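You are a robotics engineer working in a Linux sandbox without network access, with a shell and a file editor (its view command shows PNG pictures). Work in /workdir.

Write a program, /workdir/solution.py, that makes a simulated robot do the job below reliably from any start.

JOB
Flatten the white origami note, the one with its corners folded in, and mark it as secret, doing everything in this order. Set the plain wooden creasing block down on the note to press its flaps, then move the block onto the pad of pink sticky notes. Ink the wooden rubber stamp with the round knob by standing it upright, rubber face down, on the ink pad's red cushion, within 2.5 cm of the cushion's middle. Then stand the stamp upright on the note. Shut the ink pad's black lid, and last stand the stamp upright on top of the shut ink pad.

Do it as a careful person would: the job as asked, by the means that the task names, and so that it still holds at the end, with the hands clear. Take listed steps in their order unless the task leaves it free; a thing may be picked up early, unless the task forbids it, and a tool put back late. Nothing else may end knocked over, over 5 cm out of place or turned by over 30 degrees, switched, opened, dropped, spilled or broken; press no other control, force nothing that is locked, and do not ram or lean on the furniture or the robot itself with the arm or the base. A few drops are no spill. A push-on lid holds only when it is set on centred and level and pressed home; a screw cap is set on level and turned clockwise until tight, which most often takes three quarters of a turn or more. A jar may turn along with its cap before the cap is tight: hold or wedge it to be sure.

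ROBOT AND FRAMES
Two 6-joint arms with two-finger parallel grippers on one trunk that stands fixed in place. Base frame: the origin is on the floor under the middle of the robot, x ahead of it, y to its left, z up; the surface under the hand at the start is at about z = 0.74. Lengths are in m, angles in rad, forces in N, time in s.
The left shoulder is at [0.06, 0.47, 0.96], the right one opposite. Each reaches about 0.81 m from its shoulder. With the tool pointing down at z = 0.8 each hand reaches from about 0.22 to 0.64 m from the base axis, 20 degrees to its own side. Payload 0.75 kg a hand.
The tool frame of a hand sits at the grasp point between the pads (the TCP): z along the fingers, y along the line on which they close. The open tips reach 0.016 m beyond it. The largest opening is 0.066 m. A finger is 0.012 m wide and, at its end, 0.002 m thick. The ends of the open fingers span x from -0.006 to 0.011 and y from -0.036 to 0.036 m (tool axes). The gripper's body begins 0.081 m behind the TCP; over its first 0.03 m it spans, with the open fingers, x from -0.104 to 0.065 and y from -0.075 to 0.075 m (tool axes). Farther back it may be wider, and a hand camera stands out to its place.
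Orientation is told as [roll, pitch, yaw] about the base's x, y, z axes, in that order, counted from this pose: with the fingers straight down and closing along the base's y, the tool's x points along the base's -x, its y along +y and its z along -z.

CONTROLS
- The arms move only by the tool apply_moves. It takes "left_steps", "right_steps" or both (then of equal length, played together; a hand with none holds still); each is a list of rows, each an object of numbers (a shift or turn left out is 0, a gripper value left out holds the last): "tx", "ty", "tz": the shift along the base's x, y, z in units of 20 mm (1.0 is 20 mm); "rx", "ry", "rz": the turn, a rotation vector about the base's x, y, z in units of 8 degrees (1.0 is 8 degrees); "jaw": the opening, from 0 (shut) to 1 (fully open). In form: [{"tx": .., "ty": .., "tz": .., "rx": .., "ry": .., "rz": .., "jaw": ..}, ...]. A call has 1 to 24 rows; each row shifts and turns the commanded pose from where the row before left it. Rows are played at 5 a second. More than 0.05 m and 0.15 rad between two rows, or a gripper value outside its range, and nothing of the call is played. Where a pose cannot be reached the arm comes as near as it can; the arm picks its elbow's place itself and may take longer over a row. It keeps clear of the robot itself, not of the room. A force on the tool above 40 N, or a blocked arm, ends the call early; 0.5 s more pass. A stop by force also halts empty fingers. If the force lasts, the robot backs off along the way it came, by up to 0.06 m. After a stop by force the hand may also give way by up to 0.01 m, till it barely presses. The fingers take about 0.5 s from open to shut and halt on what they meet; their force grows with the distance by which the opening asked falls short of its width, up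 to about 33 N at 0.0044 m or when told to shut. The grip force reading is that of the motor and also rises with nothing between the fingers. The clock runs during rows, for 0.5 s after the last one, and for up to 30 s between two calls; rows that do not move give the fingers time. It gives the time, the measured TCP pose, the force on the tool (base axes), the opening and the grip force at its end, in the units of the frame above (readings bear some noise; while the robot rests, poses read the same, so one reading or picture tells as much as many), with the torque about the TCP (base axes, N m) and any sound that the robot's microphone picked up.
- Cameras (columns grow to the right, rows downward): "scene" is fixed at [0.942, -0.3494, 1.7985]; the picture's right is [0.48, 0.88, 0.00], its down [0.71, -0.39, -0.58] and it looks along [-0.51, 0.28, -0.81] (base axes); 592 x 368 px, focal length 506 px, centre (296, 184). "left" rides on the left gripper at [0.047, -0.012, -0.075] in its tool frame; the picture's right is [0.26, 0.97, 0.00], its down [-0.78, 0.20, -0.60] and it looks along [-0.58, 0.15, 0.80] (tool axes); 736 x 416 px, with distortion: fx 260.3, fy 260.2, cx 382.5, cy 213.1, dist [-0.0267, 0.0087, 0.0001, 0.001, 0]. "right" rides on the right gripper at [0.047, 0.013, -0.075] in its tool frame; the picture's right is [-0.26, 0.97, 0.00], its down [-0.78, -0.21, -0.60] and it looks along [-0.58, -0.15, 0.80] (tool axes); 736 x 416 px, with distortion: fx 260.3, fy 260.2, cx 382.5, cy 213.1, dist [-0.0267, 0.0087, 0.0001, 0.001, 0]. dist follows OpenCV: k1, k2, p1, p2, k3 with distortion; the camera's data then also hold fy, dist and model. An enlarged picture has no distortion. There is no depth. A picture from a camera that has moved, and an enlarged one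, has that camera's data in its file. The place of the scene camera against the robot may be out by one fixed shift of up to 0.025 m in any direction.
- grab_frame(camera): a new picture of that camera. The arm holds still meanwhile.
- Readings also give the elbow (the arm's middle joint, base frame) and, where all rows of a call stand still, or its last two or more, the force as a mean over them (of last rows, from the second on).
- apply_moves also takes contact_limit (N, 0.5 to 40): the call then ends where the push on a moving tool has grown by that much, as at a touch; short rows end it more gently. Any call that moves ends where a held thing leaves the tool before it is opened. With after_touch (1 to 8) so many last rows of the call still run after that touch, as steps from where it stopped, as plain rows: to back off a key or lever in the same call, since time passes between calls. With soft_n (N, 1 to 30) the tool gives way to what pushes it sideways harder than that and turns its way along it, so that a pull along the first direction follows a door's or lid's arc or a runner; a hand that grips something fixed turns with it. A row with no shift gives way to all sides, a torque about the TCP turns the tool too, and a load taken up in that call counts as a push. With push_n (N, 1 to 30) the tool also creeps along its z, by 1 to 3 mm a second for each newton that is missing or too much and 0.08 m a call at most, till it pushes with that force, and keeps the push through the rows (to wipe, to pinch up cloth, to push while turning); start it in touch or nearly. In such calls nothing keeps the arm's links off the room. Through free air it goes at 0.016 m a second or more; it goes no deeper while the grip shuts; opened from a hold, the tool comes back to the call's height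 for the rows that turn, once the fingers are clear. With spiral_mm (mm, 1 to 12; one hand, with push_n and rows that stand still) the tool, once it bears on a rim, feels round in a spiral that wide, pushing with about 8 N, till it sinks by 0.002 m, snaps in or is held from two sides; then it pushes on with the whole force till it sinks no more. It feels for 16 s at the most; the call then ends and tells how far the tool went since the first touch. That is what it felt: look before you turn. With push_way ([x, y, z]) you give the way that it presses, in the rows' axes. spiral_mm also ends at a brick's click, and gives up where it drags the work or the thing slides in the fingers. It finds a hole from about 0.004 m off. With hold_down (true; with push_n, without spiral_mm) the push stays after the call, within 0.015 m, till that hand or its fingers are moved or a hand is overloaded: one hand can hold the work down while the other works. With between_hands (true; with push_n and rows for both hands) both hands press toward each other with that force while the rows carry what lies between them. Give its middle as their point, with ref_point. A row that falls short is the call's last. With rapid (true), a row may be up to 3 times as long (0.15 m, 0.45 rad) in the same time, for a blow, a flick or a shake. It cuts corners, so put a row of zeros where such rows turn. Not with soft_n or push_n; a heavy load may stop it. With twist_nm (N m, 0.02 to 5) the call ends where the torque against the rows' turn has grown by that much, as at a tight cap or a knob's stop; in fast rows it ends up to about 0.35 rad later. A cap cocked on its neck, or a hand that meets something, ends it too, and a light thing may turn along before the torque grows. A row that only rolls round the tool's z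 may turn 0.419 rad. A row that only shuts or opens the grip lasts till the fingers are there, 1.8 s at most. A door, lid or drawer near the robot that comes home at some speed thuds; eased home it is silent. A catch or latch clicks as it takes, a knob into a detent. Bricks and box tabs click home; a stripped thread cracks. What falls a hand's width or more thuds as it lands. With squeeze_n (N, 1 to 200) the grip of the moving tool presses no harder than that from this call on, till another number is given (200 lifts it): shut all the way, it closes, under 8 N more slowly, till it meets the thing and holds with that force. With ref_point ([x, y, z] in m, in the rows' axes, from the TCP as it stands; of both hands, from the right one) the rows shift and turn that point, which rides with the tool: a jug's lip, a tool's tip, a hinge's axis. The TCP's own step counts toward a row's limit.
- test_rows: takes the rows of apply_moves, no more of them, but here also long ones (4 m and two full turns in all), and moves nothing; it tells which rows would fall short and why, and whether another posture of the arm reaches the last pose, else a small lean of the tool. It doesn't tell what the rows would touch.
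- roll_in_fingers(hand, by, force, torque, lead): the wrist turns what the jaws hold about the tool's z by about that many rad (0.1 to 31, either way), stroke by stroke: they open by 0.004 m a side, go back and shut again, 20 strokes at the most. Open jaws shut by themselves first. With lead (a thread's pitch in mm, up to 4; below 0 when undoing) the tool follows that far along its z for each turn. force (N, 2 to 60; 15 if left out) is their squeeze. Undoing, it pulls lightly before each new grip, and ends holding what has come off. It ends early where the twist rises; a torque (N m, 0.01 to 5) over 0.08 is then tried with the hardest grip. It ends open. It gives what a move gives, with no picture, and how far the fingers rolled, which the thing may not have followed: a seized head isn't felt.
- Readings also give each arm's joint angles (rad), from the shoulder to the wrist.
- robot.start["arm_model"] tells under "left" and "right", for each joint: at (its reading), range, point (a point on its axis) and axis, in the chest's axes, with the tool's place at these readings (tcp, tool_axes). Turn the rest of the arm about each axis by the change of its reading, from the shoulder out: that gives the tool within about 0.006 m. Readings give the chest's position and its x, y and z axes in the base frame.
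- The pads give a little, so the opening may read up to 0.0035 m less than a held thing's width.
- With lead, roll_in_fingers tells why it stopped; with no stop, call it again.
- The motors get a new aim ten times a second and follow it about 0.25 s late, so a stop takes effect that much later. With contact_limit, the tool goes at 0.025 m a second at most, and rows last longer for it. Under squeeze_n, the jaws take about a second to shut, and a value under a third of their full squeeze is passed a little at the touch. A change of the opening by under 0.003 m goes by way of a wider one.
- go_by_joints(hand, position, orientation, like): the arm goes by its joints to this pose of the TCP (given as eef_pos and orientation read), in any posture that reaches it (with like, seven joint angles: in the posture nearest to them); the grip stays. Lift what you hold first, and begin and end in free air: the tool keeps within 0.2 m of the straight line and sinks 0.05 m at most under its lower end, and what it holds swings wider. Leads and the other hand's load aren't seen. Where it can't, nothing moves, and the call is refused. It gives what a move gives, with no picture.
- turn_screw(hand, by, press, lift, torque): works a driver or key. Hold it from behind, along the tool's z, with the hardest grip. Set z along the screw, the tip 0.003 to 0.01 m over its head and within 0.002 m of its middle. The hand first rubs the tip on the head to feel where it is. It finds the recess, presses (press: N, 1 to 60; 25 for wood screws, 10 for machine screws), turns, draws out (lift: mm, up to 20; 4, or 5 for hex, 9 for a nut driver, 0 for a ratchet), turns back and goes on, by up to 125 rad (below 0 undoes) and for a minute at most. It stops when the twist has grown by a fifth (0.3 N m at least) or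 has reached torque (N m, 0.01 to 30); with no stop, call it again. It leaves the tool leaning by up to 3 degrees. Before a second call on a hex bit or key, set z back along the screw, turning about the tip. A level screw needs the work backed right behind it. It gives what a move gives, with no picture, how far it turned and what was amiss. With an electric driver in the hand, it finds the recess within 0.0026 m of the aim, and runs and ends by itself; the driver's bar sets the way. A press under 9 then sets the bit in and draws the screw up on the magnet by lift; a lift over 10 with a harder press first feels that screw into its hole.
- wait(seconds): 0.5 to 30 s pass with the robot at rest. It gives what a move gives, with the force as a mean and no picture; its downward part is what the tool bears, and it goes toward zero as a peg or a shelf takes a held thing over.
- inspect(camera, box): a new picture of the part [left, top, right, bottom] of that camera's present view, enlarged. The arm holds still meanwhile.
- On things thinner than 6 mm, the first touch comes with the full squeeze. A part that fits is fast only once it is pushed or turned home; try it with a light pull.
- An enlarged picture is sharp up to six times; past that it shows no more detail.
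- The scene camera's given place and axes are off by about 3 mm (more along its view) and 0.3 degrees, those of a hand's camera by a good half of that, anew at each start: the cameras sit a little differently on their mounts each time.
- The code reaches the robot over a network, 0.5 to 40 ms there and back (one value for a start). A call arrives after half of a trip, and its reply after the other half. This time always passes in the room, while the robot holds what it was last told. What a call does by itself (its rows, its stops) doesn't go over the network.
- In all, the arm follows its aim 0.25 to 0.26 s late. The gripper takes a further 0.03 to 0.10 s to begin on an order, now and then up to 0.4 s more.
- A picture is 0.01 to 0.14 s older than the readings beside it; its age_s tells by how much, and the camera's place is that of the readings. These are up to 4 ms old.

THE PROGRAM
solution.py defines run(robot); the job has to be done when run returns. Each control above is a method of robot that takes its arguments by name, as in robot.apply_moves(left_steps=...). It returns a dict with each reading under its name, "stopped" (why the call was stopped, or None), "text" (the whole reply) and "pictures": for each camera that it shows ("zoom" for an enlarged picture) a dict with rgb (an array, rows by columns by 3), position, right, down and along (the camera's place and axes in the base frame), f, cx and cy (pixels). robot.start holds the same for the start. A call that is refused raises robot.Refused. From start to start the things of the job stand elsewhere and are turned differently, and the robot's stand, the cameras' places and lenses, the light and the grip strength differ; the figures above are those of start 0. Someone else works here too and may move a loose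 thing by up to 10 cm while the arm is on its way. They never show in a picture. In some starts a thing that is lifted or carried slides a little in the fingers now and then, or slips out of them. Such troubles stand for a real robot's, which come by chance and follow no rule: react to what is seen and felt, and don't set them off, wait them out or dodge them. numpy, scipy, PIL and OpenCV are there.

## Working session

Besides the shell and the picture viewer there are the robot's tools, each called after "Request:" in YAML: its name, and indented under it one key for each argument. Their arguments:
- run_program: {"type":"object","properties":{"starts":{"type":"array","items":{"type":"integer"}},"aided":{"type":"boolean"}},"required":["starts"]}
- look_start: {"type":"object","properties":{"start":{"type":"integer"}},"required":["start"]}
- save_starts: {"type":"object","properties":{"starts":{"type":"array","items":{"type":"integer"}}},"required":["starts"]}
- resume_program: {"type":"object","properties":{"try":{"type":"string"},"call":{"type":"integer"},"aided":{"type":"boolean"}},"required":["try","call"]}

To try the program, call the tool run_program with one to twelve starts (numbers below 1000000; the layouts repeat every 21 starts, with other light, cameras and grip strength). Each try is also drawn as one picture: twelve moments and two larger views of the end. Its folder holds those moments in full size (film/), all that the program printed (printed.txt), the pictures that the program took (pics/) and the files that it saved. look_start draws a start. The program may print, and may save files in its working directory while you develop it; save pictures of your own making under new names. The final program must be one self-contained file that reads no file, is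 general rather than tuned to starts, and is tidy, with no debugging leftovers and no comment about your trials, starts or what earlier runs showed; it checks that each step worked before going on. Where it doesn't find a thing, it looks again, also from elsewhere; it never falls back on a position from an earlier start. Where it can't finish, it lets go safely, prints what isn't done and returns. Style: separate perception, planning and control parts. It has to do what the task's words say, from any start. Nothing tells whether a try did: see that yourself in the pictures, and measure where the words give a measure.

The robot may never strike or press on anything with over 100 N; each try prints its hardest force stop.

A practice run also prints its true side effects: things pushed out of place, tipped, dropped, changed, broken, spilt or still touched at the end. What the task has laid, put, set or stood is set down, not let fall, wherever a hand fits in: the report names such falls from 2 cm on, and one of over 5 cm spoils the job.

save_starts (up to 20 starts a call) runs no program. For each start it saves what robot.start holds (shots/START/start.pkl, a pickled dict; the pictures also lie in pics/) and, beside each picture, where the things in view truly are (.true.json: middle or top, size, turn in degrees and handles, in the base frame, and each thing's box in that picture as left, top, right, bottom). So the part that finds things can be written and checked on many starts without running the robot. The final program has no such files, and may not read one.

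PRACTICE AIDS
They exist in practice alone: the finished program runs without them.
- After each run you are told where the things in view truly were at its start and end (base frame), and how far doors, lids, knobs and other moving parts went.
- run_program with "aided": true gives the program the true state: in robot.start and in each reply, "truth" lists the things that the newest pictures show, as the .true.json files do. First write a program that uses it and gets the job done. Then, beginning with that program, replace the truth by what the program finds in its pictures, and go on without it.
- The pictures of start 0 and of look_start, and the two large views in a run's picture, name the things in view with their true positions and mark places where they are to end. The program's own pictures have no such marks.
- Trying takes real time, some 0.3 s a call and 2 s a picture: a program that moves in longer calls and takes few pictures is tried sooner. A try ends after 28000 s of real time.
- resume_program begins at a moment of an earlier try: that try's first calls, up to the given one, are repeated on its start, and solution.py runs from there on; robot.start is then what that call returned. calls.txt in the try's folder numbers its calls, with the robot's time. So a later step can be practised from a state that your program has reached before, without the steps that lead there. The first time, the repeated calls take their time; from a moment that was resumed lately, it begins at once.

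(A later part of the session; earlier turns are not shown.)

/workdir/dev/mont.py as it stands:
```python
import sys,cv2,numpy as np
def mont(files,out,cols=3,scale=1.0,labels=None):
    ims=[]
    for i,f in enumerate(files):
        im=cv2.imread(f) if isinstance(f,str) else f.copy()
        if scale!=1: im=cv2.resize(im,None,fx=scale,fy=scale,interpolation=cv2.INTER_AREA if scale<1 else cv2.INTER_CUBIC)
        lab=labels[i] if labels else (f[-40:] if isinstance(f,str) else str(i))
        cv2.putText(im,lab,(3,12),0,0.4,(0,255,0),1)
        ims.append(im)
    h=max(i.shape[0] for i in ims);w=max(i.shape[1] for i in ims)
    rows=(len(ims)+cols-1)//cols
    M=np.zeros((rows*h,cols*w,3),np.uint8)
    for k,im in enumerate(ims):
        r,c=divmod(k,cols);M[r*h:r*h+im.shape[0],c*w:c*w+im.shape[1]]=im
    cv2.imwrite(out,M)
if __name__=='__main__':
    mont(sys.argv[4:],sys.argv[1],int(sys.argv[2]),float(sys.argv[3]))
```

```bash
cd /workdir && cat src/b_perception.py
```

```text
# ======================================================================================
# Perception
# ======================================================================================

EDGE_DIRECTIONS = 8
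FINEST_SCALE = 1700  # pixels per metre at which outlines are fitted, at most
RESTING = (0.02, 0.02, 1e-4, 1e-4, 1e-4, 0.3)  # spread allowed to a pose: three shifts, three turns
NEAR_HAND = (0.01, 0.01, 0.002, 0.01, 0.01, 0.2)
LOOSE = (0.01, 0.01, 0.01, 0.15, 0.15, 0.15)


class View:
    """A picture without distortion, with its camera's pose (x right, y down, z along the view)."""

    def __init__(self, rgb, focal, centre, pose, robot_parts):
        self.rgb, self.focal, self.centre, self.pose, self.robot_parts = rgb, focal, centre, pose, robot_parts
        self.size = np.array(rgb.shape[1::-1])
        self._reduced = {}

    @classmethod
    def from_picture(cls, picture, robot_parts):
        rgb = np.ascontiguousarray(picture["rgb"], dtype=np.uint8)
        focal, (cx, cy) = picture["f"], (picture["cx"] - 0.5, picture["cy"] - 0.5)
        if picture.get("dist") is not None:
            lens = np.array([[focal, 0, cx], [0, picture.get("fy", focal), cy], [0, 0, 1]])
            ideal = np.array([[focal, 0, cx], [0, focal, cy], [0, 0, 1]])
            rgb = cv2.undistort(rgb, lens, np.array(picture["dist"], float), None, ideal)
        pose = shift(*picture["position"])
        axes = np.array([picture["right"], picture["down"], picture["along"]]).T
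        pose[:3, :3] = Rotation.from_matrix(axes).as_matrix()
        return cls(rgb, focal, np.array([cx, cy]), pose, robot_parts)

    @property
    def eye(self):
        return self.pose[:3, 3]

    def local(self, points):
        return (points - self.eye) @ self.pose[:3, :3]

    def project(self, points):
        local = self.local(points)
        return local[..., :2] / np.maximum(local[..., 2:], 0.005) * self.focal + self.centre

    def frames(self, points, border=3):
        """Whether each point falls within the picture."""
        pixels = self.project(points)
        return ((pixels > border) & (pixels < self.size - 1 - border)).all(-1) & (self.local(points)[..., Z] > 0.02)

    def shows(self, points, solids):
        """Whether each point is in the picture and hidden neither by the robot nor by the solids."""
        shown = self.frames(points)
        if len(points):
            rays = (points - self.eye) / norm(points - self.eye, axis=1, keepdims=True)
            for solid in self.robot_parts + solids:
                offset = solid.middle - self.eye
                if offset @ offset - max((rays @ offset).max(), 0) ** 2 < solid.radius ** 2:
                    shown &= ~solid.hides(self.eye, points)
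        return shown

    def on_level(self, pixel, height):
        ray = self.pose[:3, :3] @ np.append((pixel - self.centre) / self.focal, 1)
        return self.eye + ray * (height - self.eye[Z]) / min(ray[Z], -0.02)

    def scale(self, point):
        """Pixels per metre at a point."""
        return self.focal / max(self.local(point)[Z], 0.08)

    def suited_to(self, point):
        """This view, reduced if it shows the point in more detail than is of use."""
        factor = int(np.ceil(self.scale(point) / FINEST_SCALE))
        if factor == 1:
            return self
        if factor not in self._reduced:
            width, height = self.size // factor
            rgb = cv2.resize(self.rgb[:height * factor, :width * factor].astype(np.float32), (width, height),
                             interpolation=cv2.INTER_AREA)
            self._reduced[factor] = View(rgb, self.focal / factor, (self.centre + 0.5) / factor - 0.5, None, None)
        view = self._reduced[factor]
        view.pose, view.robot_parts = self.pose, self.robot_parts
        return view

    @cached_property
    def smooth(self):
        return cv2.GaussianBlur(self.rgb.astype(np.float32), (0, 0), 0.8)

    @cached_property
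    def colours(self):
        """For each colour, how well each pixel fits it (0 to 1). Hue is used as glare leaves it unchanged."""
        red, green, blue = cv2.split(self.smooth)
        hue = (green - blue) / (np.maximum(red - np.minimum(green, blue), 0) + 4)
        depth = (red - np.minimum(green, blue)) / (red + 8)
        on_desk = (depth > 0.4) & (red > 40) & (hue > 0.15) & (hue < 0.4)
        desk_hue = float(np.clip(np.median(hue[on_desk]), 0.22, 0.35)) if on_desk.mean() > 0.05 else 0.29
        lit = ramp(red, 10, 25)
        return {
            "wood": ramp(hue, desk_hue + 0.02, desk_hue + 0.17) * ramp(hue, 0.82, 0.7) * ramp(depth, 0.05, 0.2) * lit,
            "pink": ramp(hue, 0.2, 0) * ramp(depth, 0.07, 0.15) * ramp(depth, 0.58, 0.45) * ramp(red, 30, 60),
            "red": ramp(hue, 0.18, 0.07) * ramp(depth, 0.3, 0.5) * lit,
            "white": ramp(depth, 0.25, 0.03) * ramp(green, 70, 140),
            "black": ramp(red - blue, 24, 7) * ramp(green, 110, 50),
            "desk": ramp(abs(hue - desk_hue), 0.16, 0.1) * ramp(depth, 0.1, 0.2) * lit,
        }

    @cached_property
    def edges(self):
        """Strength of the colour edge across each of several directions."""
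        shade = np.log(self.smooth + 12)
        dx, dy = cv2.Sobel(shade, -1, 1, 0, scale=0.125), cv2.Sobel(shade, -1, 0, 1, scale=0.125)
        angles = np.arange(EDGE_DIRECTIONS, dtype=np.float32) * np.float32(np.pi / EDGE_DIRECTIONS)
        across = np.array([norm(np.cos(a) * dx + np.sin(a) * dy, axis=2) for a in angles])
        strength = np.maximum(across - np.roll(across, EDGE_DIRECTIONS // 2, 0) - 0.01, 0)
        return strength / (strength + 0.06)

    def colour_at(self, colour, pixels):
        pixels = pixels.astype(np.float32)
        return cv2.remap(self.colours[colour], pixels, None, cv2.INTER_LINEAR, borderMode=cv2.BORDER_REPLICATE)

    def edge_at(self, normals, pixels):
        """Edge strength across each normal, at the row of pixels that belongs to it."""
        direction = np.round(np.arctan2(normals[:, Y], normals[:, X]) / np.pi * EDGE_DIRECTIONS) % EDGE_DIRECTIONS
        pixels = np.clip(pixels, 0, self.size - 1).astype(np.float32)
        pixels[..., Y] += direction[:, None] * self.size[Y]
        return cv2.remap(self.edges.reshape(-1, self.size[X]), pixels, None, cv2.INTER_LINEAR)


@dataclass
class Sighting:
    pose: np.ndarray
    support: float  # share of the outline in view that lies on edges
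    fill: float  # how well the colour inside the outline fits
    shown: float  # share of the outline that is in view

    @property
    def score(self):
        return self.support * ramp(self.fill, 0.1, 0.4) * ramp(self.shown, 0.15, 0.4) + 0.1 * self.fill * self.shown

    @property
    def sure(self):
        return self.score > 0.75


@dataclass
class Matches:
    """Outline points (in the shape's frame) with the edges found for them."""
    points: np.ndarray
    normals: np.ndarray
    targets: np.ndarray
    weights: np.ndarray
    fill: float
    shown: float

    def misses(self, view, pose):
        return ((self.targets - view.project(carry(pose, self.points))) * self.normals).sum(1)

    def support(self, view, pose):
        if len(self.points) < 8:
            return 0.0
        return float(np.mean(ramp(abs(self.misses(view, pose)), 2.2, 1.2) * self.weights))


def outline(view, shape, pose, count=90):
    """For each layer of a shape: its colour, points of its outline, and their outward normals in the picture."""
    eye = carry(inv(pose), view.eye)
    rims = []
    for _, solids in shape:
        rims.append([])
        for solid in solids:
            pixels = view.project(carry(pose, solid.corners))
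            order = cv2.convexHull(pixels.astype(np.float32), returnPoints=False)[:, 0]
            order = np.append(order, order[0])
            sides = np.diff(pixels[order], axis=0)
            lengths = norm(sides, axis=1) + 1e-9
            normals = sides[:, ::-1] * [1, -1] / lengths[:, None]
            corners = solid.corners[order]
            walk = np.append(0, np.cumsum(np.minimum(norm(np.diff(corners, axis=0), axis=1),
                                                     lengths / view.scale(carry(pose, solid.middle)))))
            rims[-1].append((corners, walk, normals, (normals * pixels[order[:-1]]).sum(1)))
    spacing = sum(rim[1][-1] for layer in rims for rim in layer) / count
    layers = []
    for (colour, solids), layer in zip(shape, rims):
        found = []
        for corners, walk, normals, _ in layer:
            marks = np.arange(spacing / 2, walk[-1], spacing)
            points = np.column_stack([np.interp(marks, walk, column) for column in corners.T])
            outward = normals[np.searchsorted(walk, marks) - 1]
            beside = view.project(carry(pose, points)) + 1.5 * outward
            free = np.all([(beside @ other.T - offsets).max(1) > 0 for _, _, other, offsets in layer], axis=0)
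            found.append(np.hstack([points, outward])[free])
        found = np.vstack(found)
        for other in (solid for _, others in shape if others is not solids for solid in others):
            found = found[~other.hides(eye, found[:, :3])]
        if len(found):
            layers.append((colour, found[:, :3], found[:, 3:]))
    return layers


def match_edges(view, shape, pose, solids, reach, count=120):
    """Seek, within so many pixels across the outline, the edge at which the shape's colour ends."""
    offsets = np.arange(-reach - 3, reach + 3.1, 0.5)
    rows, fills, total = [np.zeros((0, 8))], [np.zeros(1)], 1
    for colour, points, normals in outline(view, shape, pose, count):
        total += len(points)
        shown = view.shows(carry(pose, points), solids)
        if not shown.any():
            continue
        points, normals = points[shown], normals[shown]
        lines = view.project(carry(pose, points))[:, None] + normals[:, None] * offsets[:, None]
        means = cv2.blur(view.colour_at(colour, lines), (5, 1))
        inside, outside, lines = means[:, 2:-10], means[:, 10:-2], lines[:, 6:-6]
        evidence = inside - outside + view.edge_at(normals, lines)
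        best = np.arange(len(points)), np.argmax(evidence - 0.25 * (offsets[6:-6] / reach) ** 2, axis=1)
        rows.append(np.column_stack([points, normals, lines[best], ramp(evidence[best], 0.2, 0.5)]))
        fills.append(inside[:, inside.shape[1] // 2 - 1])
    rows = np.vstack(rows)
    return Matches(rows[:, :3], rows[:, 3:5], rows[:, 5:7], rows[:, 7], float(np.concatenate(fills).mean()),
                   len(rows) / total)


def refine(view, shape, pose, solids, spread, anchor=None, reaches=(7, 5, 4, 3, 3), count=120):
    """Pull a shape's outline on to the picture's edges. The pose may change by `spread` in the anchor's frame."""
    anchor = shift(*pose[:3, 3]) if anchor is None else anchor
    from_anchor, step = inv(anchor) @ pose, np.zeros(6)
    stiffness = np.diag(4 / np.square(spread))
    for reach in reaches:
        matches = match_edges(view, shape, pose, solids, reach, count)
        if len(matches.points) < 8:
            return Sighting(pose, 0, 0, matches.shown)
        for _ in range(2):
            points = carry(pose, matches.points)
            local = view.local(points)
            along = -(matches.normals * local[:, :2]).sum(1) / local[:, Z]
            pull = np.column_stack([matches.normals, along]) * view.focal / local[:, 2:]
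            pull = pull @ view.pose[:3, :3].T @ anchor[:3, :3]
            slopes = np.hstack([pull, np.cross(carry(inv(anchor), points) - step[:3], pull)])
            misses = matches.misses(view, pose)
            weighted = slopes.T * matches.weights / (1 + (3 * misses / reach) ** 2)
            step += np.linalg.solve(weighted @ slopes + stiffness, weighted @ misses - stiffness @ step)
            pose = anchor @ twist(step) @ from_anchor
    matches = match_edges(view, shape, pose, solids, 4, count)
    return Sighting(pose, matches.support(view, pose), matches.fill, matches.shown)


def slide_outline(view, shape, pose, radius, stride, count=60):
    """Slide an outline over the picture by up to so many pixels; gives the best score and its shift."""
    steps = np.arange(-(radius // stride), radius // stride + 1) * stride
    shifts = np.array(np.meshgrid(steps, steps), np.float32).reshape(2, -1).T
    scores, total = np.zeros(len(shifts)), 1
    for colour, points, normals in outline(view, shape, pose, count):
        total += len(points)
        pixels = view.project(carry(pose, points)).astype(np.float32)[:, None] + shifts
        probe = (normals[:, None] * (stride + 0.5)).astype(np.float32)
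        inside = view.colour_at(colour, pixels - probe)
        evidence = inside - view.colour_at(colour, pixels + probe) + view.edge_at(normals, pixels) * (0.4 + 0.4 * inside)
        scores += evidence.sum(0)
    return scores.max() / total, shifts[scores.argmax()]


def best_resting_fit(view, guesses, solids, radius, spread, keep=3):
    """The best fit near any of the guesses, each a shape and a pose that may be off by `radius` on its level."""
    view = view.suited_to(guesses[0][1][:3, 3])
    ranked = []
    for shape, pose in guesses:
        origin = pose[:3, 3]
        span = radius * view.scale(origin)
        score, pixels = slide_outline(view, shape, pose, span, max(1.5, span / 16))
        moved = view.on_level(view.project(origin) + pixels, origin[Z]) - origin
        ranked.append((score, shape, shift(*moved) @ pose))
    ranked.sort(key=lambda entry: -entry[0])
    return max((refine(view, shape, pose, solids, spread) for _, shape, pose in ranked[:keep]),
               key=lambda sighting: sighting.score)


def track(view, world, name, spread=RESTING, pose=None):
    """Look for a thing close to where it is thought to be."""
    pose = world.poses[name] if pose is None else pose
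    shape, solids = world.shape(name), world.solids(without=(name, NOTE))
    unmoved = refine(view.suited_to(pose[:3, 3]), shape, pose, solids, spread)
    if unmoved.score > 0.92:
        return unmoved
    guesses = [(shape, spun(pose, angle * DEG)) for angle in (0, -10, 10, -20, 20)]
    return max(unmoved, best_resting_fit(view, guesses, solids, 0.02, spread, keep=2), key=lambda s: s.score)


def resting_poses(name, toppled):
    """The ways in which a thing lies on a level surface at the origin."""
    if not toppled:
        return [np.eye(4)]
    if name == STAMP:
        tips = [turn(X, 89 * DEG), turn(Y, 110 * DEG)]
    else:
        tips = [turn(X, -90 * DEG), turn(X, 67 * DEG), turn(X, np.pi)]
    poses = []
    for tip in tips:
        corners = np.vstack([solid.corners for solid in solids_of(SHAPES[name], tip)])
        x, y, _ = (corners.min(0) + corners.max(0)) / 2
        poses.append(shift(-x, -y, -corners[:, Z].min()) @ tip)
    return poses


def work_grid(spacing, height):
    xs, ys = (np.arange(low, high, spacing) for low, high in WORK_AREA)
    return np.stack(np.broadcast_arrays(xs[:, None], ys, height), axis=-1)


# For each thing: telling colour, width of its patch, how far the patch may lie from the origin, step of turn.
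SEARCH = {NOTE: ("white", 0.09, 0.07, 6), PAD: ("red", 0.04, 0.07, 12), STICKY: ("pink", 0.05, 0.04, 12),
          STAMP: ("wood", 0.03, 0.035, 15), BLOCK: ("wood", 0.03, 0.035, 12)}
SYMMETRY = {STICKY: 90, STAMP: 180}


def colour_patches(view, world, name, count=6):
    """Places in the work area where the view shows a patch of a thing's colour."""
    colour, width, radius, _ = SEARCH[name]
    spacing = 0.004
    grid = work_grid(spacing, DESK_Z + 0.012)
    pixels, framed = view.project(grid), view.frames(grid)
    tint, blur = view.colour_at(colour, pixels) * framed, width / spacing / 3
    heat = cv2.GaussianBlur(tint, (0, 0), blur)
    if colour == "wood":
        wide = cv2.getStructuringElement(cv2.MORPH_ELLIPSE, (int(0.075 / spacing) | 1,) * 2)
        heat -= cv2.morphologyEx(heat, cv2.MORPH_OPEN, wide)
    places = []
    while len(places) < count and heat.max() > 0.15:
        place = grid[np.unravel_index(heat.argmax(), heat.shape)]
        heat[norm(grid - place, axis=2) < 1.3 * radius] = 0
        places.append(shift(place[X], place[Y], world.support(place)[1] if name in (STAMP, BLOCK) else DESK_Z))
    return places


def search_at(view, world, name, place, spread=RESTING, toppled=False):
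    """Look for a thing, turned any way, around a place."""
    _, _, radius, step = SEARCH[name]
    angles = np.arange(0, 360 if toppled else SYMMETRY.get(name, 360), step) * DEG
    guesses = [(world.shape(name), shift(*place[:3, 3]) @ turn(Z, angle) @ rest)
               for angle in angles for rest in resting_poses(name, toppled)]
    found = best_resting_fit(view, guesses, world.solids(without=(name, NOTE)), radius, spread)
    return track(view, world, name, spread, found.pose) if 0.4 < found.score < 0.92 else found


def search(view, world, name, spread=RESTING, toppled=False):
    """Sightings of a thing anywhere in the work area, the likeliest first."""
    found = []
    for place in colour_patches(view, world, name):
        found.append(search_at(view, world, name, place, spread, toppled))
        if found[-1].score > 0.97 and name not in (STAMP, BLOCK):
            break
    return sorted(found, key=lambda sighting: -sighting.score)


def find_in_hand(view, world, name, tool, grasp):
    """Look for a held thing; `grasp` is the tool's pose in the thing's frame as last known."""
    view = view.suited_to(carry(tool, [0, 0, 0.02]))
    shape, ranked = world.shape(name), []
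    swings = np.arange(-90, 91, 7.5) if name == STAMP else np.arange(-30, 31, 7.5)
    for swing, roll, slide in product(swings, (0,) if name == STAMP else (-12, 0, 12), (0, 0.005, 0.01)):
        pose = tool @ shift(0, 0, slide) @ turn(Y, swing * DEG) @ turn(X, roll * DEG) @ inv(grasp)
        matches = match_edges(view, shape, pose, [], 5, 70)
        ranked.append((matches.weights.sum() * matches.fill / 70 - 0.001 * abs(swing), pose))
    ranked.sort(key=lambda entry: -entry[0])
    spread = (0.006, 0.0015, 0.006, 0.05 if name == STAMP else 0.2, 0.3, 0.1)
    guesses = [tool @ inv(grasp)] + [pose for _, pose in ranked[:4]]
    return max((refine(view, shape, pose, [], spread, tool, (9, 7, 5, 4, 3, 3)) for pose in guesses),
               key=lambda sighting: sighting.score)


def pot_evidence(view, feet):
    """For each foot point, how clearly the view shows the rim and the sides of a pencil pot standing there."""
    toward = np.arctan2(*(view.eye - feet)[:, 1::-1].T)[:, None]
    rim, front = np.linspace(0, 2 * np.pi, 20, endpoint=False), np.linspace(-1.1, 1.1, 5)
    side = np.arccos(np.minimum(POT_RADIUS / norm((view.eye - feet)[:, :2], axis=1), 1))[:, None]
    angles = toward + np.hstack([np.tile(np.r_[rim, front], (len(feet), 1)), side * np.repeat([-1, 1], 4)])
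    heights = POT_HEIGHT * np.r_[np.ones(20), np.zeros(5), np.tile([0.2, 0.4, 0.6, 0.8], 2)]
    around = np.stack([np.cos(angles), np.sin(angles), np.zeros_like(angles)], axis=-1)
    points = feet[:, None] + (POT_RADIUS - 0.001) * around + heights[:, None] * [0, 0, 1]
    tangents = np.cross([0, 0, 1], around)
    tangents[:, 25:] = 0, 0, 1
    pixels = view.project(points).reshape(-1, 2)
    normals = (view.project(points + 0.001 * tangents).reshape(-1, 2) - pixels)[:, ::-1] * [1, -1]
    direction = np.round(np.arctan2(normals[:, Y], normals[:, X]) / np.pi * EDGE_DIRECTIONS).astype(int)
    slack = 2 * int(0.002 * view.scale(feet.mean(0))) + 3
    edges = np.array([cv2.GaussianBlur(cv2.dilate(layer, np.ones((slack, slack))), (3, 3), 0) for layer in view.edges])
    edges -= 0.5 * np.roll(edges, EDGE_DIRECTIONS // 2, 0)
    column, row = np.clip(np.round(pixels), 0, view.size - 1).astype(int).T
    strength = np.minimum(edges[direction % EDGE_DIRECTIONS, row, column], 0.35).reshape(angles.shape) / 0.35
    shown = view.shows(feet + [0, 0, POT_HEIGHT], []) * view.frames(points).mean(1)
    return (strength * view.frames(points)).mean(1) * (shown > 0), shown


def find_pencil_pot(views, world):
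    """Solids for the one tall obstacle on the desk, the pot and the pencils that lean out of it."""
    feet = work_grid(0.005, DESK_Z).reshape(-1, 3)
    for pose in world.poses.values():
        feet = feet[norm(feet[:, :2] - pose[:2, 3], axis=1) > 0.045]
    strength, shown = np.sum([pot_evidence(view, feet) for view in views], axis=0)
    scores = (strength + 0.2) / (shown + 1)
    if scores.max() < 0.3:
        return []
    foot = feet[scores.argmax()]
    world.debug = (scores.max(), scores[norm(feet - foot, axis=1) > 0.04].max(), foot)
    across = np.arange(-0.064, 0.065, 0.004)
    cells = np.array(list(product(across, across, np.arange(POT_HEIGHT, PENCIL_HEIGHT + 0.001, 0.008))))
    cells = foot + cells[norm(cells[:, :2], axis=1) < POT_RADIUS + 0.45 * (cells[:, Z] - POT_HEIGHT)]
    return [lathe(((POT_RADIUS, 0), (POT_RADIUS, POT_HEIGHT)), 12).moved(shift(*foot)), Convex(cells)]


@dataclass
class Shot:
    """A picture as it was taken: the camera's name, its pose by the readings, and both arms' state."""
    camera: str
    view: View
    read_pose: np.ndarray
    postures: dict
    openings: dict


class Calibration:
    """The zero errors of the arms' joints and the error in the scene camera's pose."""
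    JOINT_SPREAD = np.array([2, 1, 1.5, 4, 4, 4]) * DEG
    SCENE_SPREAD = np.array([0.015, 0.015, 0.015, 0.005, 0.005, 0.005])
    PLAY = np.array([0.0015, 0.0015, 0.0015, 0.004, 0.004, 0.004])

    def __init__(self, chains):
        self.chains = chains
        self.offsets = {side: np.zeros(6) for side in chains}
        self.scene_error = np.zeros(6)
        self.doubt = 0.025

    def correction(self, side, posture):
        """Takes a pose on a hand from where it is read to where it is."""
        true, read = self.chains[side].tool([posture + self.offsets[side], posture])
        return true @ inv(read)

    def camera_pose(self, shot):
        if shot.camera == "scene":
            return shot.read_pose @ twist(self.scene_error)
        return self.correction(shot.camera, shot.postures[shot.camera]) @ shot.read_pose

    def view(self, shot):
        """The shot's view, with the camera and the robot where they truly are."""
        shot.view.pose = self.camera_pose(shot)
        shot.view.robot_parts = []
        for side, chain in self.chains.items():
            solids = chain.solids(shot.postures[side] + self.offsets[side], shot.openings[side])
            own = side == shot.camera
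            shot.view.robot_parts += [solid.grown(0.002 if own else self.doubt) for solid in solids]
        return shot.view

    def fit(self, shots, world):
        """Adjust the errors and the things' poses till all pictures agree; gives each arm's agreement."""
        for side in self.chains:
            own = [shot for shot in shots if shot.camera == side]
            rated = []
            for offsets in [self._offsets_from(shot, world) for shot in own]:
                self.offsets[side] = offsets
                rated.append((np.mean([self._agreement(shot, world) for shot in own]), offsets))
            self.offsets[side] = max(rated, key=lambda entry: entry[0])[1]
        for reach in (12, 8, 5, 3):
            self._adjust(shots, world, reach)
        self.doubt = 0.008
        return {side: np.mean([self._agreement(shot, world) for shot in shots if shot.camera == side])
                for side in self.chains}

    @staticmethod
    def _layout(view, world):
        """All things before a camera, as one shape in the base frame."""
        return [(colour, [solid.moved(pose) for solid in solids]) for name, pose in world.poses.items()
                if view.frames(pose[:3, 3], border=-150) for colour, solids in world.shape(name)]

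    def _agreement(self, shot, world):
        view = self.view(shot)
        layout = self._layout(view, world)
        if not layout:
            return 0.0
        found = refine(view, layout, np.eye(4), [], self.PLAY * 2, view.pose, (8, 5, 3), 300)
        return found.support * ramp(found.fill, 0.1, 0.4)

    def _offsets_from(self, shot, world):
        """Joint errors that make one hand picture agree with the layout."""
        side, posture = shot.camera, shot.postures[shot.camera]
        self.offsets[side] = np.zeros(6)
        view, tool = self.view(shot), self.chains[side].tool(posture)
        layout, ranked = self._layout(view, world), []
        if not layout:
            return np.zeros(6)
        for a, b, c in product(*[np.arange(-top, top + 1, 3) * DEG for top in (9, 9, 15)]):
            pose = tool @ twist([0, 0, 0, a, b, c]) @ inv(tool)
            score, (right, down) = slide_outline(view, layout, pose, 9, 3, 160)
            swing = twist([0, 0, 0, -down / view.focal, right / view.focal, 0])
            ranked.append((score, view.pose @ swing @ inv(view.pose) @ pose))
        ranked.sort(key=lambda entry: -entry[0])
        found = max((refine(view, layout, pose, [], LOOSE, tool, (14, 11, 8, 6, 4, 3), 300) for _, pose in ranked[:4]),
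                    key=lambda sighting: sighting.support * sighting.shown * sighting.fill)
        offsets = self.chains[side].solve(inv(found.pose) @ tool) - posture
        return np.clip(offsets, -4 * self.JOINT_SPREAD, 4 * self.JOINT_SPREAD)

    def _adjust(self, shots, world, reach):
        """One round of a joint least-squares fit to the edges within so many pixels of the outlines."""
        sides, poses = list(self.chains), dict(world.poses)
        matched = []
        for shot in shots:
            view, seen = self.view(shot), {}
            for name, pose in poses.items():
                if view.frames(pose[:3, 3], border=-150):
                    matches = match_edges(view, world.shape(name), pose, world.solids(without=(name, NOTE)), reach, 60)
                    if matches.fill > 0.2 and matches.weights.sum() > 0.5 * len(matches.weights) + 3:
                        seen[name] = matches
            matched.append(seen)

        def misses(values):
            errors = values[3 * len(poses):].reshape(-1, 6)
            for (name, pose), (x, y, yaw) in zip(poses.items(), values.reshape(-1, 3)):
                world.poses[name] = shift(x, y, 0) @ pose @ turn(Z, yaw)
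            self.scene_error, self.offsets = errors[0].copy(), dict(zip(sides, errors[1:3].copy()))
            rows = [errors[0] / self.SCENE_SPREAD, errors[1:3] / self.JOINT_SPREAD, errors[3:] / self.PLAY]
            for shot, seen, play in zip(shots, matched, errors[3:]):
                shot.view.pose = self.camera_pose(shot) @ twist(play * (shot.camera != "scene"))
                for name, matches in seen.items():
                    pixels = matches.misses(shot.view, world.poses[name])
                    rows.append(matches.weights * np.arcsinh(4 * pixels / reach) * reach / 8)
            return np.concatenate([row.ravel() for row in rows])

        start = np.concatenate([np.zeros(3 * len(poses)), self.scene_error, *self.offsets.values(),
                                np.zeros(6 * len(shots))])
        misses(least_squares(misses, start, x_scale=0.01, max_nfev=6).x)
```

```bash
cd /workdir && cat solution.py && cat dev/common.py && cat dev/t_cal.py
```

```text
import numpy as np, pickle, time
from scipy.spatial.transform import Rotation as Rot
DOWN=np.diag([-1.,1.,-1.])
def rotv(v): return Rot.from_rotvec(v).as_matrix()
def rz(a): return rotv([0,0,a])
def ry(a): return rotv([0,a,0])
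def tool_rot(az,tilt,roll=0.):
    return rz(az)@ry(-tilt)@DOWN@rz(roll)
def fk(m,q,chest=np.array([0,0,0.96])):
    p=np.array(m['tcp']);R=np.array(m['tool_axes']).T
    for i in range(6,-1,-1):
        T=rotv(np.array(m['axis'][i])*(q[i]-m['at'][i])); o=np.array(m['point'][i])
        p=o+T@(p-o);R=T@R
    return p+chest,R
def pose(r,h): return np.array(r[h+'_eef_pos']),Rot.from_euler('xyz',r[h+'_orientation']).as_matrix()@DOWN
class Ctl:
    def __init__(s,robot): s.robot=robot;s.r=robot.start;s.log=[];s.truth={t['name']:t for t in robot.start.get('truth',[])}
    def upd(s,r):
        for t in r.get('truth',[]): s.truth[t['name']]=t
    def go(s,h,p,R=None,step=0.03,jaw=None,**kw):
        p0,R0=pose(s.r,h)
        d=np.array(p)-p0;w=Rot.from_matrix(R@R0.T).as_rotvec() if R is not None else np.zeros(3)
        n=int(max(1,np.ceil(np.linalg.norm(d)/step),np.ceil(np.linalg.norm(w)/0.14)))
        row=dict(zip(['tx','ty','tz','rx','ry','rz'],[float(x) for x in np.r_[d/n/0.02,w/n/np.radians(8)]]))
        if jaw is not None: row['jaw']=jaw
        while n>0:
            s.r=s.robot.apply_moves(**{h+'_steps':[row]*min(n,24)},**kw);n-=24
            if s.r['stopped']: print('STOP',s.r['stopped']);break
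        p1,R1=pose(s.r,h)
        print(h,'t',s.r['clock'],'to',np.round(p,4),'err mm',np.round((p1-p)*1e3,1),'deg',np.round(np.degrees(Rot.from_matrix(R1@(R if R is not None else R0).T).as_rotvec()),2),'F',s.r[h+'_contact_force'],'open',s.r[h+'_opening'],s.r[h+'_gripper_force'],[ (k,v) for k,v in s.r.items() if 'sound' in k])
        s.log.append(dict(kind='move',h=h,p=np.array(p),R=R,d=d,w=w,read={k:v for k,v in s.r.items() if k not in('pictures','truth','text')}))
    def keep(s,r,cam,tag):
        s.upd(r);c=list(r['pictures'].values())[0]
        s.log.append(dict(kind='pic',cam=cam,tag=tag,pic=c,truth=dict(s.truth),read={k:v for k,v in s.r.items() if k not in('pictures','truth','text')}))
        return c
    def grab(s,cam,tag=''): return s.keep(s.robot.grab_frame(camera=cam),cam,tag)
    def zoom(s,p,size,tag=''):
        c=s.robot.start['pictures']['scene'] if 'scene' in s.robot.start['pictures'] else s.grab('scene')
        d=np.array(p)-c['position'];z=d@c['along']
        u=c['cx']+c['f']*d@c['right']/z; v=c['cy']+c['f']*d@c['down']/z
        hh=max(31,c['f']*size/2/z);hw=hh*592/368
        u=np.clip(u,hw,592-hw);v=np.clip(v,hh,368-hh)
        return s.keep(s.robot.inspect(camera='scene',box=[int(u-hw),int(v-hh),int(u+hw),int(v+hh)]),'zoom',tag)
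    def save(s): pickle.dump(dict(log=s.log,start={k:v for k,v in s.robot.start.items()}),open('log.pkl','wb'))
SH={'left':np.array([0.06,0.47]),'right':np.array([0.06,-0.47])}
def run(robot):
    c=Ctl(robot);T=c.truth
    c.go('left',[0.36,0.42,1.02],tool_rot(0,0))
    c.go('right',[0.34,-0.48,1.05],tool_rot(0,0))
    c.grab('scene','park')
    for n,s in [('rubber stamp',0.11),('creasing block',0.11),('ink pad',0.2),('folded note',0.3),('sticky notes',0.13)]: c.zoom(T[n]['centre'],s,n)
    for h,names in [('right',['folded note','rubber stamp','creasing block']),('left',['sticky notes','ink pad','folded note'])]:
        for n in names:
            p=np.array(T[n]['centre']);d=p[:2]-SH[h];az=np.arctan2(d[1],d[0]);dist=np.linalg.norm(d)
            for tilt,roll,back in [(0,0,0.17),(0.6,0,0.17),(0.3,1.2,0.15),(0.3,-1.2,0.15)]:
                if n=='creasing block': tilt=0;back=0.17
                if dist>0.58: tilt=max(tilt,np.arcsin(min(0.8,(dist-0.53)/0.35)))
                R=tool_rot(az,tilt,roll)
                q=p-R[:,2]*back+R[:,0]*0.02; q[2]=max(q[2],0.87)
                c.go(h,q,R); c.grab(h,n)
            c.zoom(pose(c.r,h)[0]+[0,0,0.06],0.25,'hand')
        c.go(h,[0.36,0.42 if h=='left' else -0.48,1.05],tool_rot(0,0))
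    c.save()
import glob,json,pickle,sys,types,time
import numpy as np,cv2
sys.path.insert(0,'/workdir/dev')
from mont import mont
S=types.ModuleType('sol');sys.modules['sol']=S
for f in sorted(glob.glob('/workdir/src/*.py')): exec(compile(open(f).read(),f,'exec'),S.__dict__)
from sol import *
np.set_printoptions(precision=2,suppress=True,linewidth=220)
def true_pose(t):
    if 'own_corners' in t:
        oc=np.array(t['own_corners']);x=oc[2]-oc[3];yaw=np.arctan2(x[1],x[0]);m=(oc[2]+oc[3])/2
        if (np.array(t['centre'])-m)@turn(Z,yaw)[:3,1]<0: yaw+=np.pi
        return shift(m[0],m[1],0.74)@turn(Z,yaw)@shift(0,.001,0)
    return shift(t['centre'][0],t['centre'][1],t['foot_top_z'][0])@turn(Z,t['yaw']*DEG)
def shot(s):
    st=pickle.load(open(f'/workdir/shots/{s}/start.pkl','rb'));T={}
    for c in ['scene','left','right']:
        for t in json.load(open(f'/workdir/shots/{s}/pics/000_{c}.true.json'))['things']: T.setdefault(t['name'],t)
    return st,T
def chains(st): return {h:Chain(st['arm_model'][h],np.array(st['chest position'])) for h in('left','right')}
def parts(C,r,m=0.012): return [x.grown(m) for h in C for x in C[h].solids(C[h].posture(r[h+'_joint angles']),r[h+'_opening'])]
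def bgr(v,g=0.7): return (255*(v.rgb[...,::-1]/255.)**g).astype(np.uint8).copy()
def draw(im,v,shape,pose,col=(0,255,0),k=1,solids=None,n=120):
    for _,P,N in outline(v,shape,pose,n):
        W=carry(pose,P);sh=v.shows(W,solids) if solids is not None else v.frames(W)
        for u in v.project(W[sh]): cv2.circle(im,tuple(np.round((u+.5)*k-.5).astype(int)),1,col,-1)
def yawerr(a,b,sym=360): return (np.degrees(turn_between(b,a)[2])+sym/2)%sym-sym/2
from common import *
def mk(cam,pic,r,C):
    v=View.from_picture(pic,[]);return Shot(cam,v,v.pose,{h:C[h].posture(r[h+'_joint angles']) for h in C},{h:r[h+'_opening'] for h in C})
if __name__=='__main__':
  ims=[]
  for s in [5,14,15,20]:
    D=pickle.load(open(f'runs/004_start{s}/log.pkl','rb'));st=D['start'];C=chains(st);cal=Calibration(C);P=[e for e in D['log'] if e['kind']=='pic']
    sh=[mk('scene' if e['cam']=='zoom' else e['cam'],e['pic'],e['read'],C) for e in P];w=World();T=P[0]['truth']
    for n in THINGS:
        F=search(cal.view(sh[0]),w,n);w.poses[n]=min(F,key=lambda f:gap(f.pose,true_pose(T[n]))).pose
        z=[x for x,e in zip(sh,P) if e['cam']=='zoom' and e['tag']==n][0];f=search_at(cal.view(z),w,n,w.poses[n]);w.poses[n]=f.pose;print(n[-5:],f'{f.score:.2f}',end=' ')
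    use=sh[:6]+[mk(h,st['pictures'][h],st,C) for h in C]+[sh[i] for i in (6,14,21,28,31)]
    t0=time.time();a=cal.fit(use,w);print(s,{k:round(v,2) for k,v in a.items()},{h:cal.offsets[h]/DEG for h in C},cal.scene_error*1e3,f'{time.time()-t0:.1f}s')
    print('   err',[ (w.poses[n][:2,3]-true_pose(T[n])[:2,3])*1e3 for n in THINGS])
    t0=time.time();w.clutter=find_pencil_pot([cal.view(x) for x in [sh[0],use[7],sh[6]]],w);print('   pot',w.debug,T['pencil pot']['centre'],time.time()-t0)
    for i in {5:[10,15,3],14:[3,30,28],20:[3,11],15:[20]}[s]:
        v=cal.view(sh[i]);im=bgr(v,0.5)
        for n in THINGS:
            if v.frames(w.poses[n][:3,3]): draw(im,v,w.shape(n),w.poses[n],solids=w.solids((n,NOTE)))
        for x in v.robot_parts:
            if v.local(x.corners)[:,2].min()>0.005: cv2.polylines(im,[cv2.convexHull(v.project(x.corners).astype(np.int32))],True,(0,255,255),1)
            else:
                for u in v.project(x.corners[v.frames(x.corners)]): cv2.circle(im,tuple(u.astype(int)),3,(0,255,255),-1)
        ims.append(im[:,:640])
  mont(ims,'dev/v/m1.png',3)
```

View /workdir/start0/pics/000_scene.png

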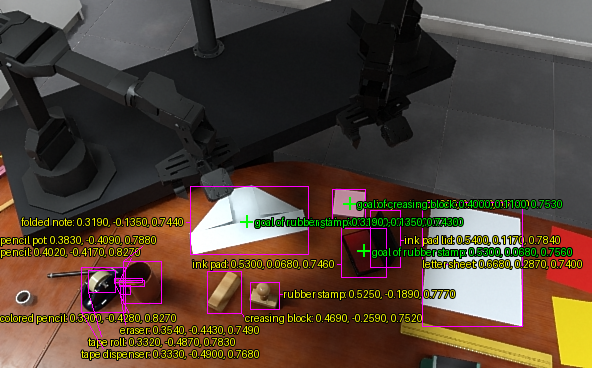

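View /workdir/dev/v/m1.png

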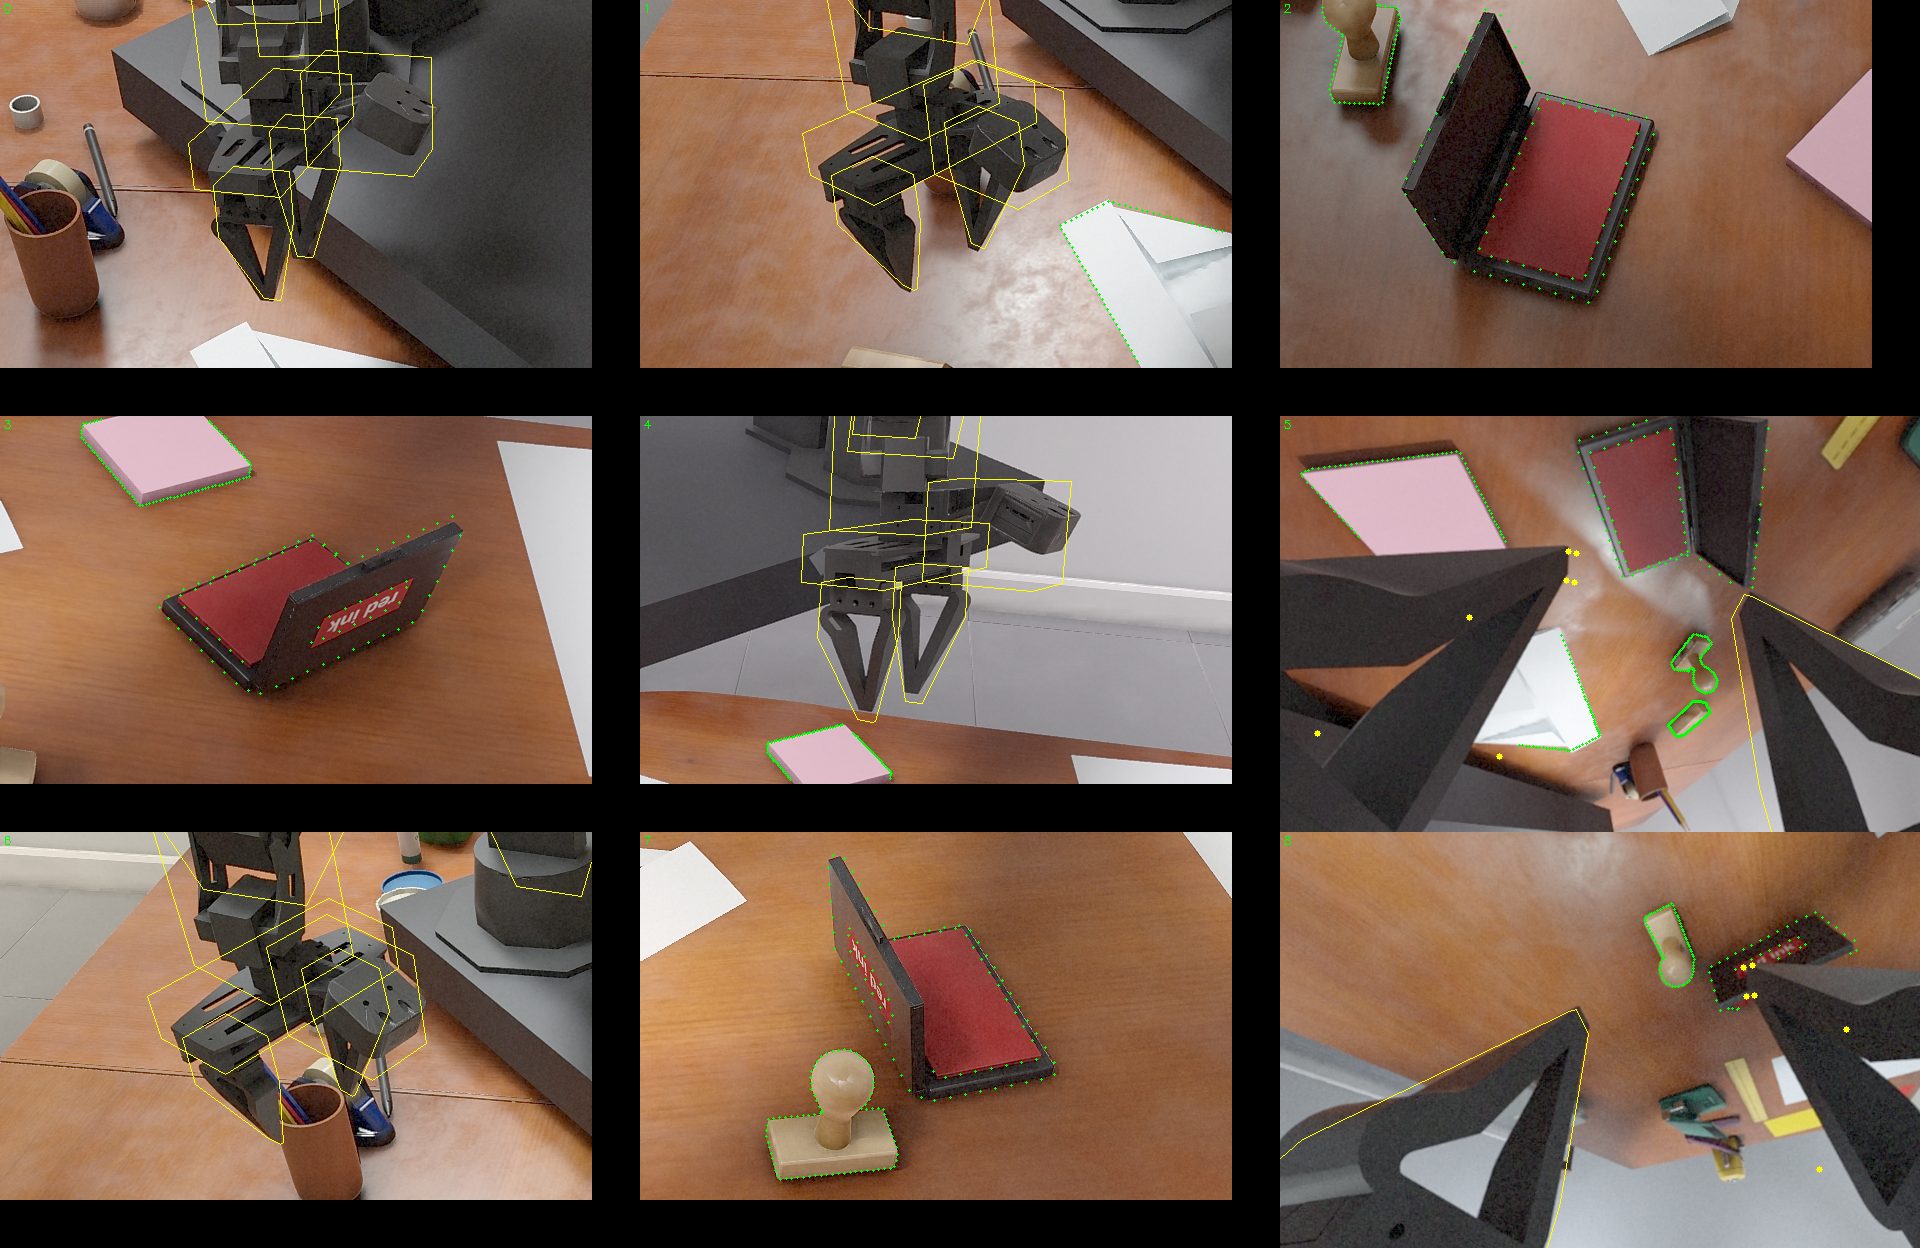

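```bash
cd /workdir && cat dev/mont.py && cat shots/0/pics/000_scene.true.json | head -c 5000; echo; ls runs/004_start5; head -30 runs/004_start5/calls.txt
```

```text
import sys,cv2,numpy as np
def mont(files,out,cols=3,scale=1.0,labels=None):
    ims=[]
    for i,f in enumerate(files):
        im=cv2.imread(f) if isinstance(f,str) else f.copy()
        if scale!=1: im=cv2.resize(im,None,fx=scale,fy=scale,interpolation=cv2.INTER_AREA if scale<1 else cv2.INTER_CUBIC)
        lab=labels[i] if labels else (f[-40:] if isinstance(f,str) else str(i))
        cv2.putText(im,lab,(3,12),0,0.4,(0,255,0),1)
        ims.append(im)
    h=max(i.shape[0] for i in ims);w=max(i.shape[1] for i in ims)
    rows=(len(ims)+cols-1)//cols
    M=np.zeros((rows*h,cols*w,3),np.uint8)
    for k,im in enumerate(ims):
        r,c=divmod(k,cols);M[r*h:r*h+im.shape[0],c*w:c*w+im.shape[1]]=im
    cv2.imwrite(out,M)
if __name__=='__main__':
    mont(sys.argv[4:],sys.argv[1],int(sys.argv[2]),float(sys.argv[3]))
{"time_s": 0.0, "things": [{"name": "creasing block", "centre": [0.469, -0.259, 0.752], "size": [0.085, 0.034, 0.024], "yaw": 123.0, "tilt": 0, "foot_top_z": [0.74, 0.764], "box": [207, 271, 241, 313]}, {"name": "folded note", "centre": [0.319, -0.135, 0.744], "corners": [[0.343, -0.285, 0.741], [0.413, -0.015, 0.741], [0.36, -0.001, 0.74], [0.213, -0.141, 0.741]], "top_z": 0.761, "own_corners": [[0.331, -0.103, 0.761], [0.314, -0.169, 0.76], [0.292, -0.272, 0.752], [0.362, -0.002, 0.751]], "lies_open": 0.58, "box": [190, 186, 308, 254]}, {"name": "sticky notes", "centre": [0.4, 0.11, 0.745], "size": [0.076, 0.076, 0.01], "yaw": 53.0, "tilt": 0, "foot_top_z": [0.74, 0.75], "box": [332, 189, 365, 220]}, {"name": "rubber stamp", "centre": [0.525, -0.189, 0.777], "size": [0.06, 0.03, 0.074], "yaw":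 -135.0, "tilt": 0, "foot_top_z": [0.74, 0.814], "box": [250, 282, 279, 309]}, {"name": "ink pad", "centre": [0.53, 0.068, 0.746], "size": [0.11, 0.072, 0.013], "yaw": -11.0, "tilt": 0, "foot_top_z": [0.74, 0.753], "box": [341, 228, 386, 277]}, {"name": "ink pad lid", "centre": [0.54, 0.117, 0.784], "handles": [[0.541, 0.122, 0.823]], "moves": "turns", "axis": [-0.98, 0.19, 0.0], "pivot": [0.537, 0.105, 0.748], "now": 100.1, "shut_open": [0.0, 178.0], "box": [370, 210, 400, 267]}, {"name": "pencil", "centre": [0.402, -0.417, 0.827], "size": [0.008, 0.007, 0.175], "yaw": -134.0, "tilt": 158, "foot_top_z": [0.745, 0.91], "box": [119, 280, 144, 286]}, {"name": "colored pencil", "centre": [0.396, -0.422, 0.826], "size": [0.008, 0.007, 0.175], "yaw": -135.0, "tilt": 155, "foot_top_z": [0.745, 0.907]}, {"name": "colored pencil", "centre": [0.39, -0.428, 0.827], "size": [0.008, 0.007, 0.175], "yaw": -136.0, "tilt": 158, "foot_top_z": [0.745, 0.91], "box": [114, 278, 142, 282]}, {"name": "pencil pot", "centre": [0.383, -0.409, 0.788], "size": [0.06, 0.06, 0.095], "yaw": -135.0, "tilt": 0, "foot_top_z": [0.74, 0.835], "box": [123, 261, 161, 303]}, {"name": "eraser", "centre": [0.354, -0.443, 0.749], "size": [0.036, 0.011, 0.019], "yaw": -79.0, "tilt": 0, "foot_top_z": [0.74, 0.759], "box": [120, 285, 130, 294]}, {"name": "tape spool", "centre": [0.333, -0.491, 0.784], "size": [0.024, 0.024, 0.036], "yaw": -65.0, "tilt": 90, "foot_top_z": [0.772, 0.796]}, {"name": "tape roll", "centre": [0.332, -0.487, 0.783], "size": [0.06, 0.051, 0.019], "yaw": -65.0, "tilt": 90, "foot_top_z": [0.758, 0.809], "box": [88, 270, 115, 292]}, {"name": "tape dispenser", "centre": [0.333, -0.49, 0.768], "size": [0.118, 0.057, 0.056], "yaw": -65.0, "tilt": 0, "foot_top_z": [0.74, 0.796], "box": [81, 267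, 125, 312]}, {"name": "pen cap", "centre": [0.286, -0.486, 0.745], "size": [0.01, 0.01, 0.04], "yaw": 157.0, "tilt": 90, "foot_top_z": [0.739, 0.751]}, {"name": "letter sheet", "centre": [0.668, 0.287, 0.74], "corners": [[0.7, 0.113, 0.74], [0.844, 0.273, 0.74], [0.637, 0.46, 0.74], [0.492, 0.3, 0.74]], "top_z": 0.741, "own_corners": [[0.637, 0.46, 0.74], [0.492, 0.3, 0.74], [0.7, 0.113, 0.74], [0.844, 0.273, 0.74]], "lies_open": 1.0, "box": [422, 202, 522, 326]}]}
calls.txt
film
film.png
log.pkl
pics
printed.txt
solution.py
1 3.0 s apply_moves
2 5.3 s apply_moves
3 5.3 s grab_frame
4 5.4 s inspect
5 5.4 s inspect
6 5.4 s inspect
7 5.5 s inspect
8 5.5 s inspect
9 8.2 s apply_moves
10 8.2 s grab_frame
11 9.8 s apply_moves
12 9.8 s grab_frame
13 12.1 s apply_moves
14 12.2 s grab_frame
15 16.1 s apply_moves
16 16.1 s grab_frame
17 16.1 s inspect
18 19.1 s apply_moves
19 19.1 s grab_frame
20 20.8 s apply_moves
21 20.8 s grab_frame
22 23.1 s apply_moves
23 23.1 s grab_frame
24 27.3 s apply_moves
25 27.3 s grab_frame
26 27.3 s inspect
27 30.1 s apply_moves
28 30.1 s grab_frame
29 30.8 s apply_moves
30 30.9 s grab_frame
```

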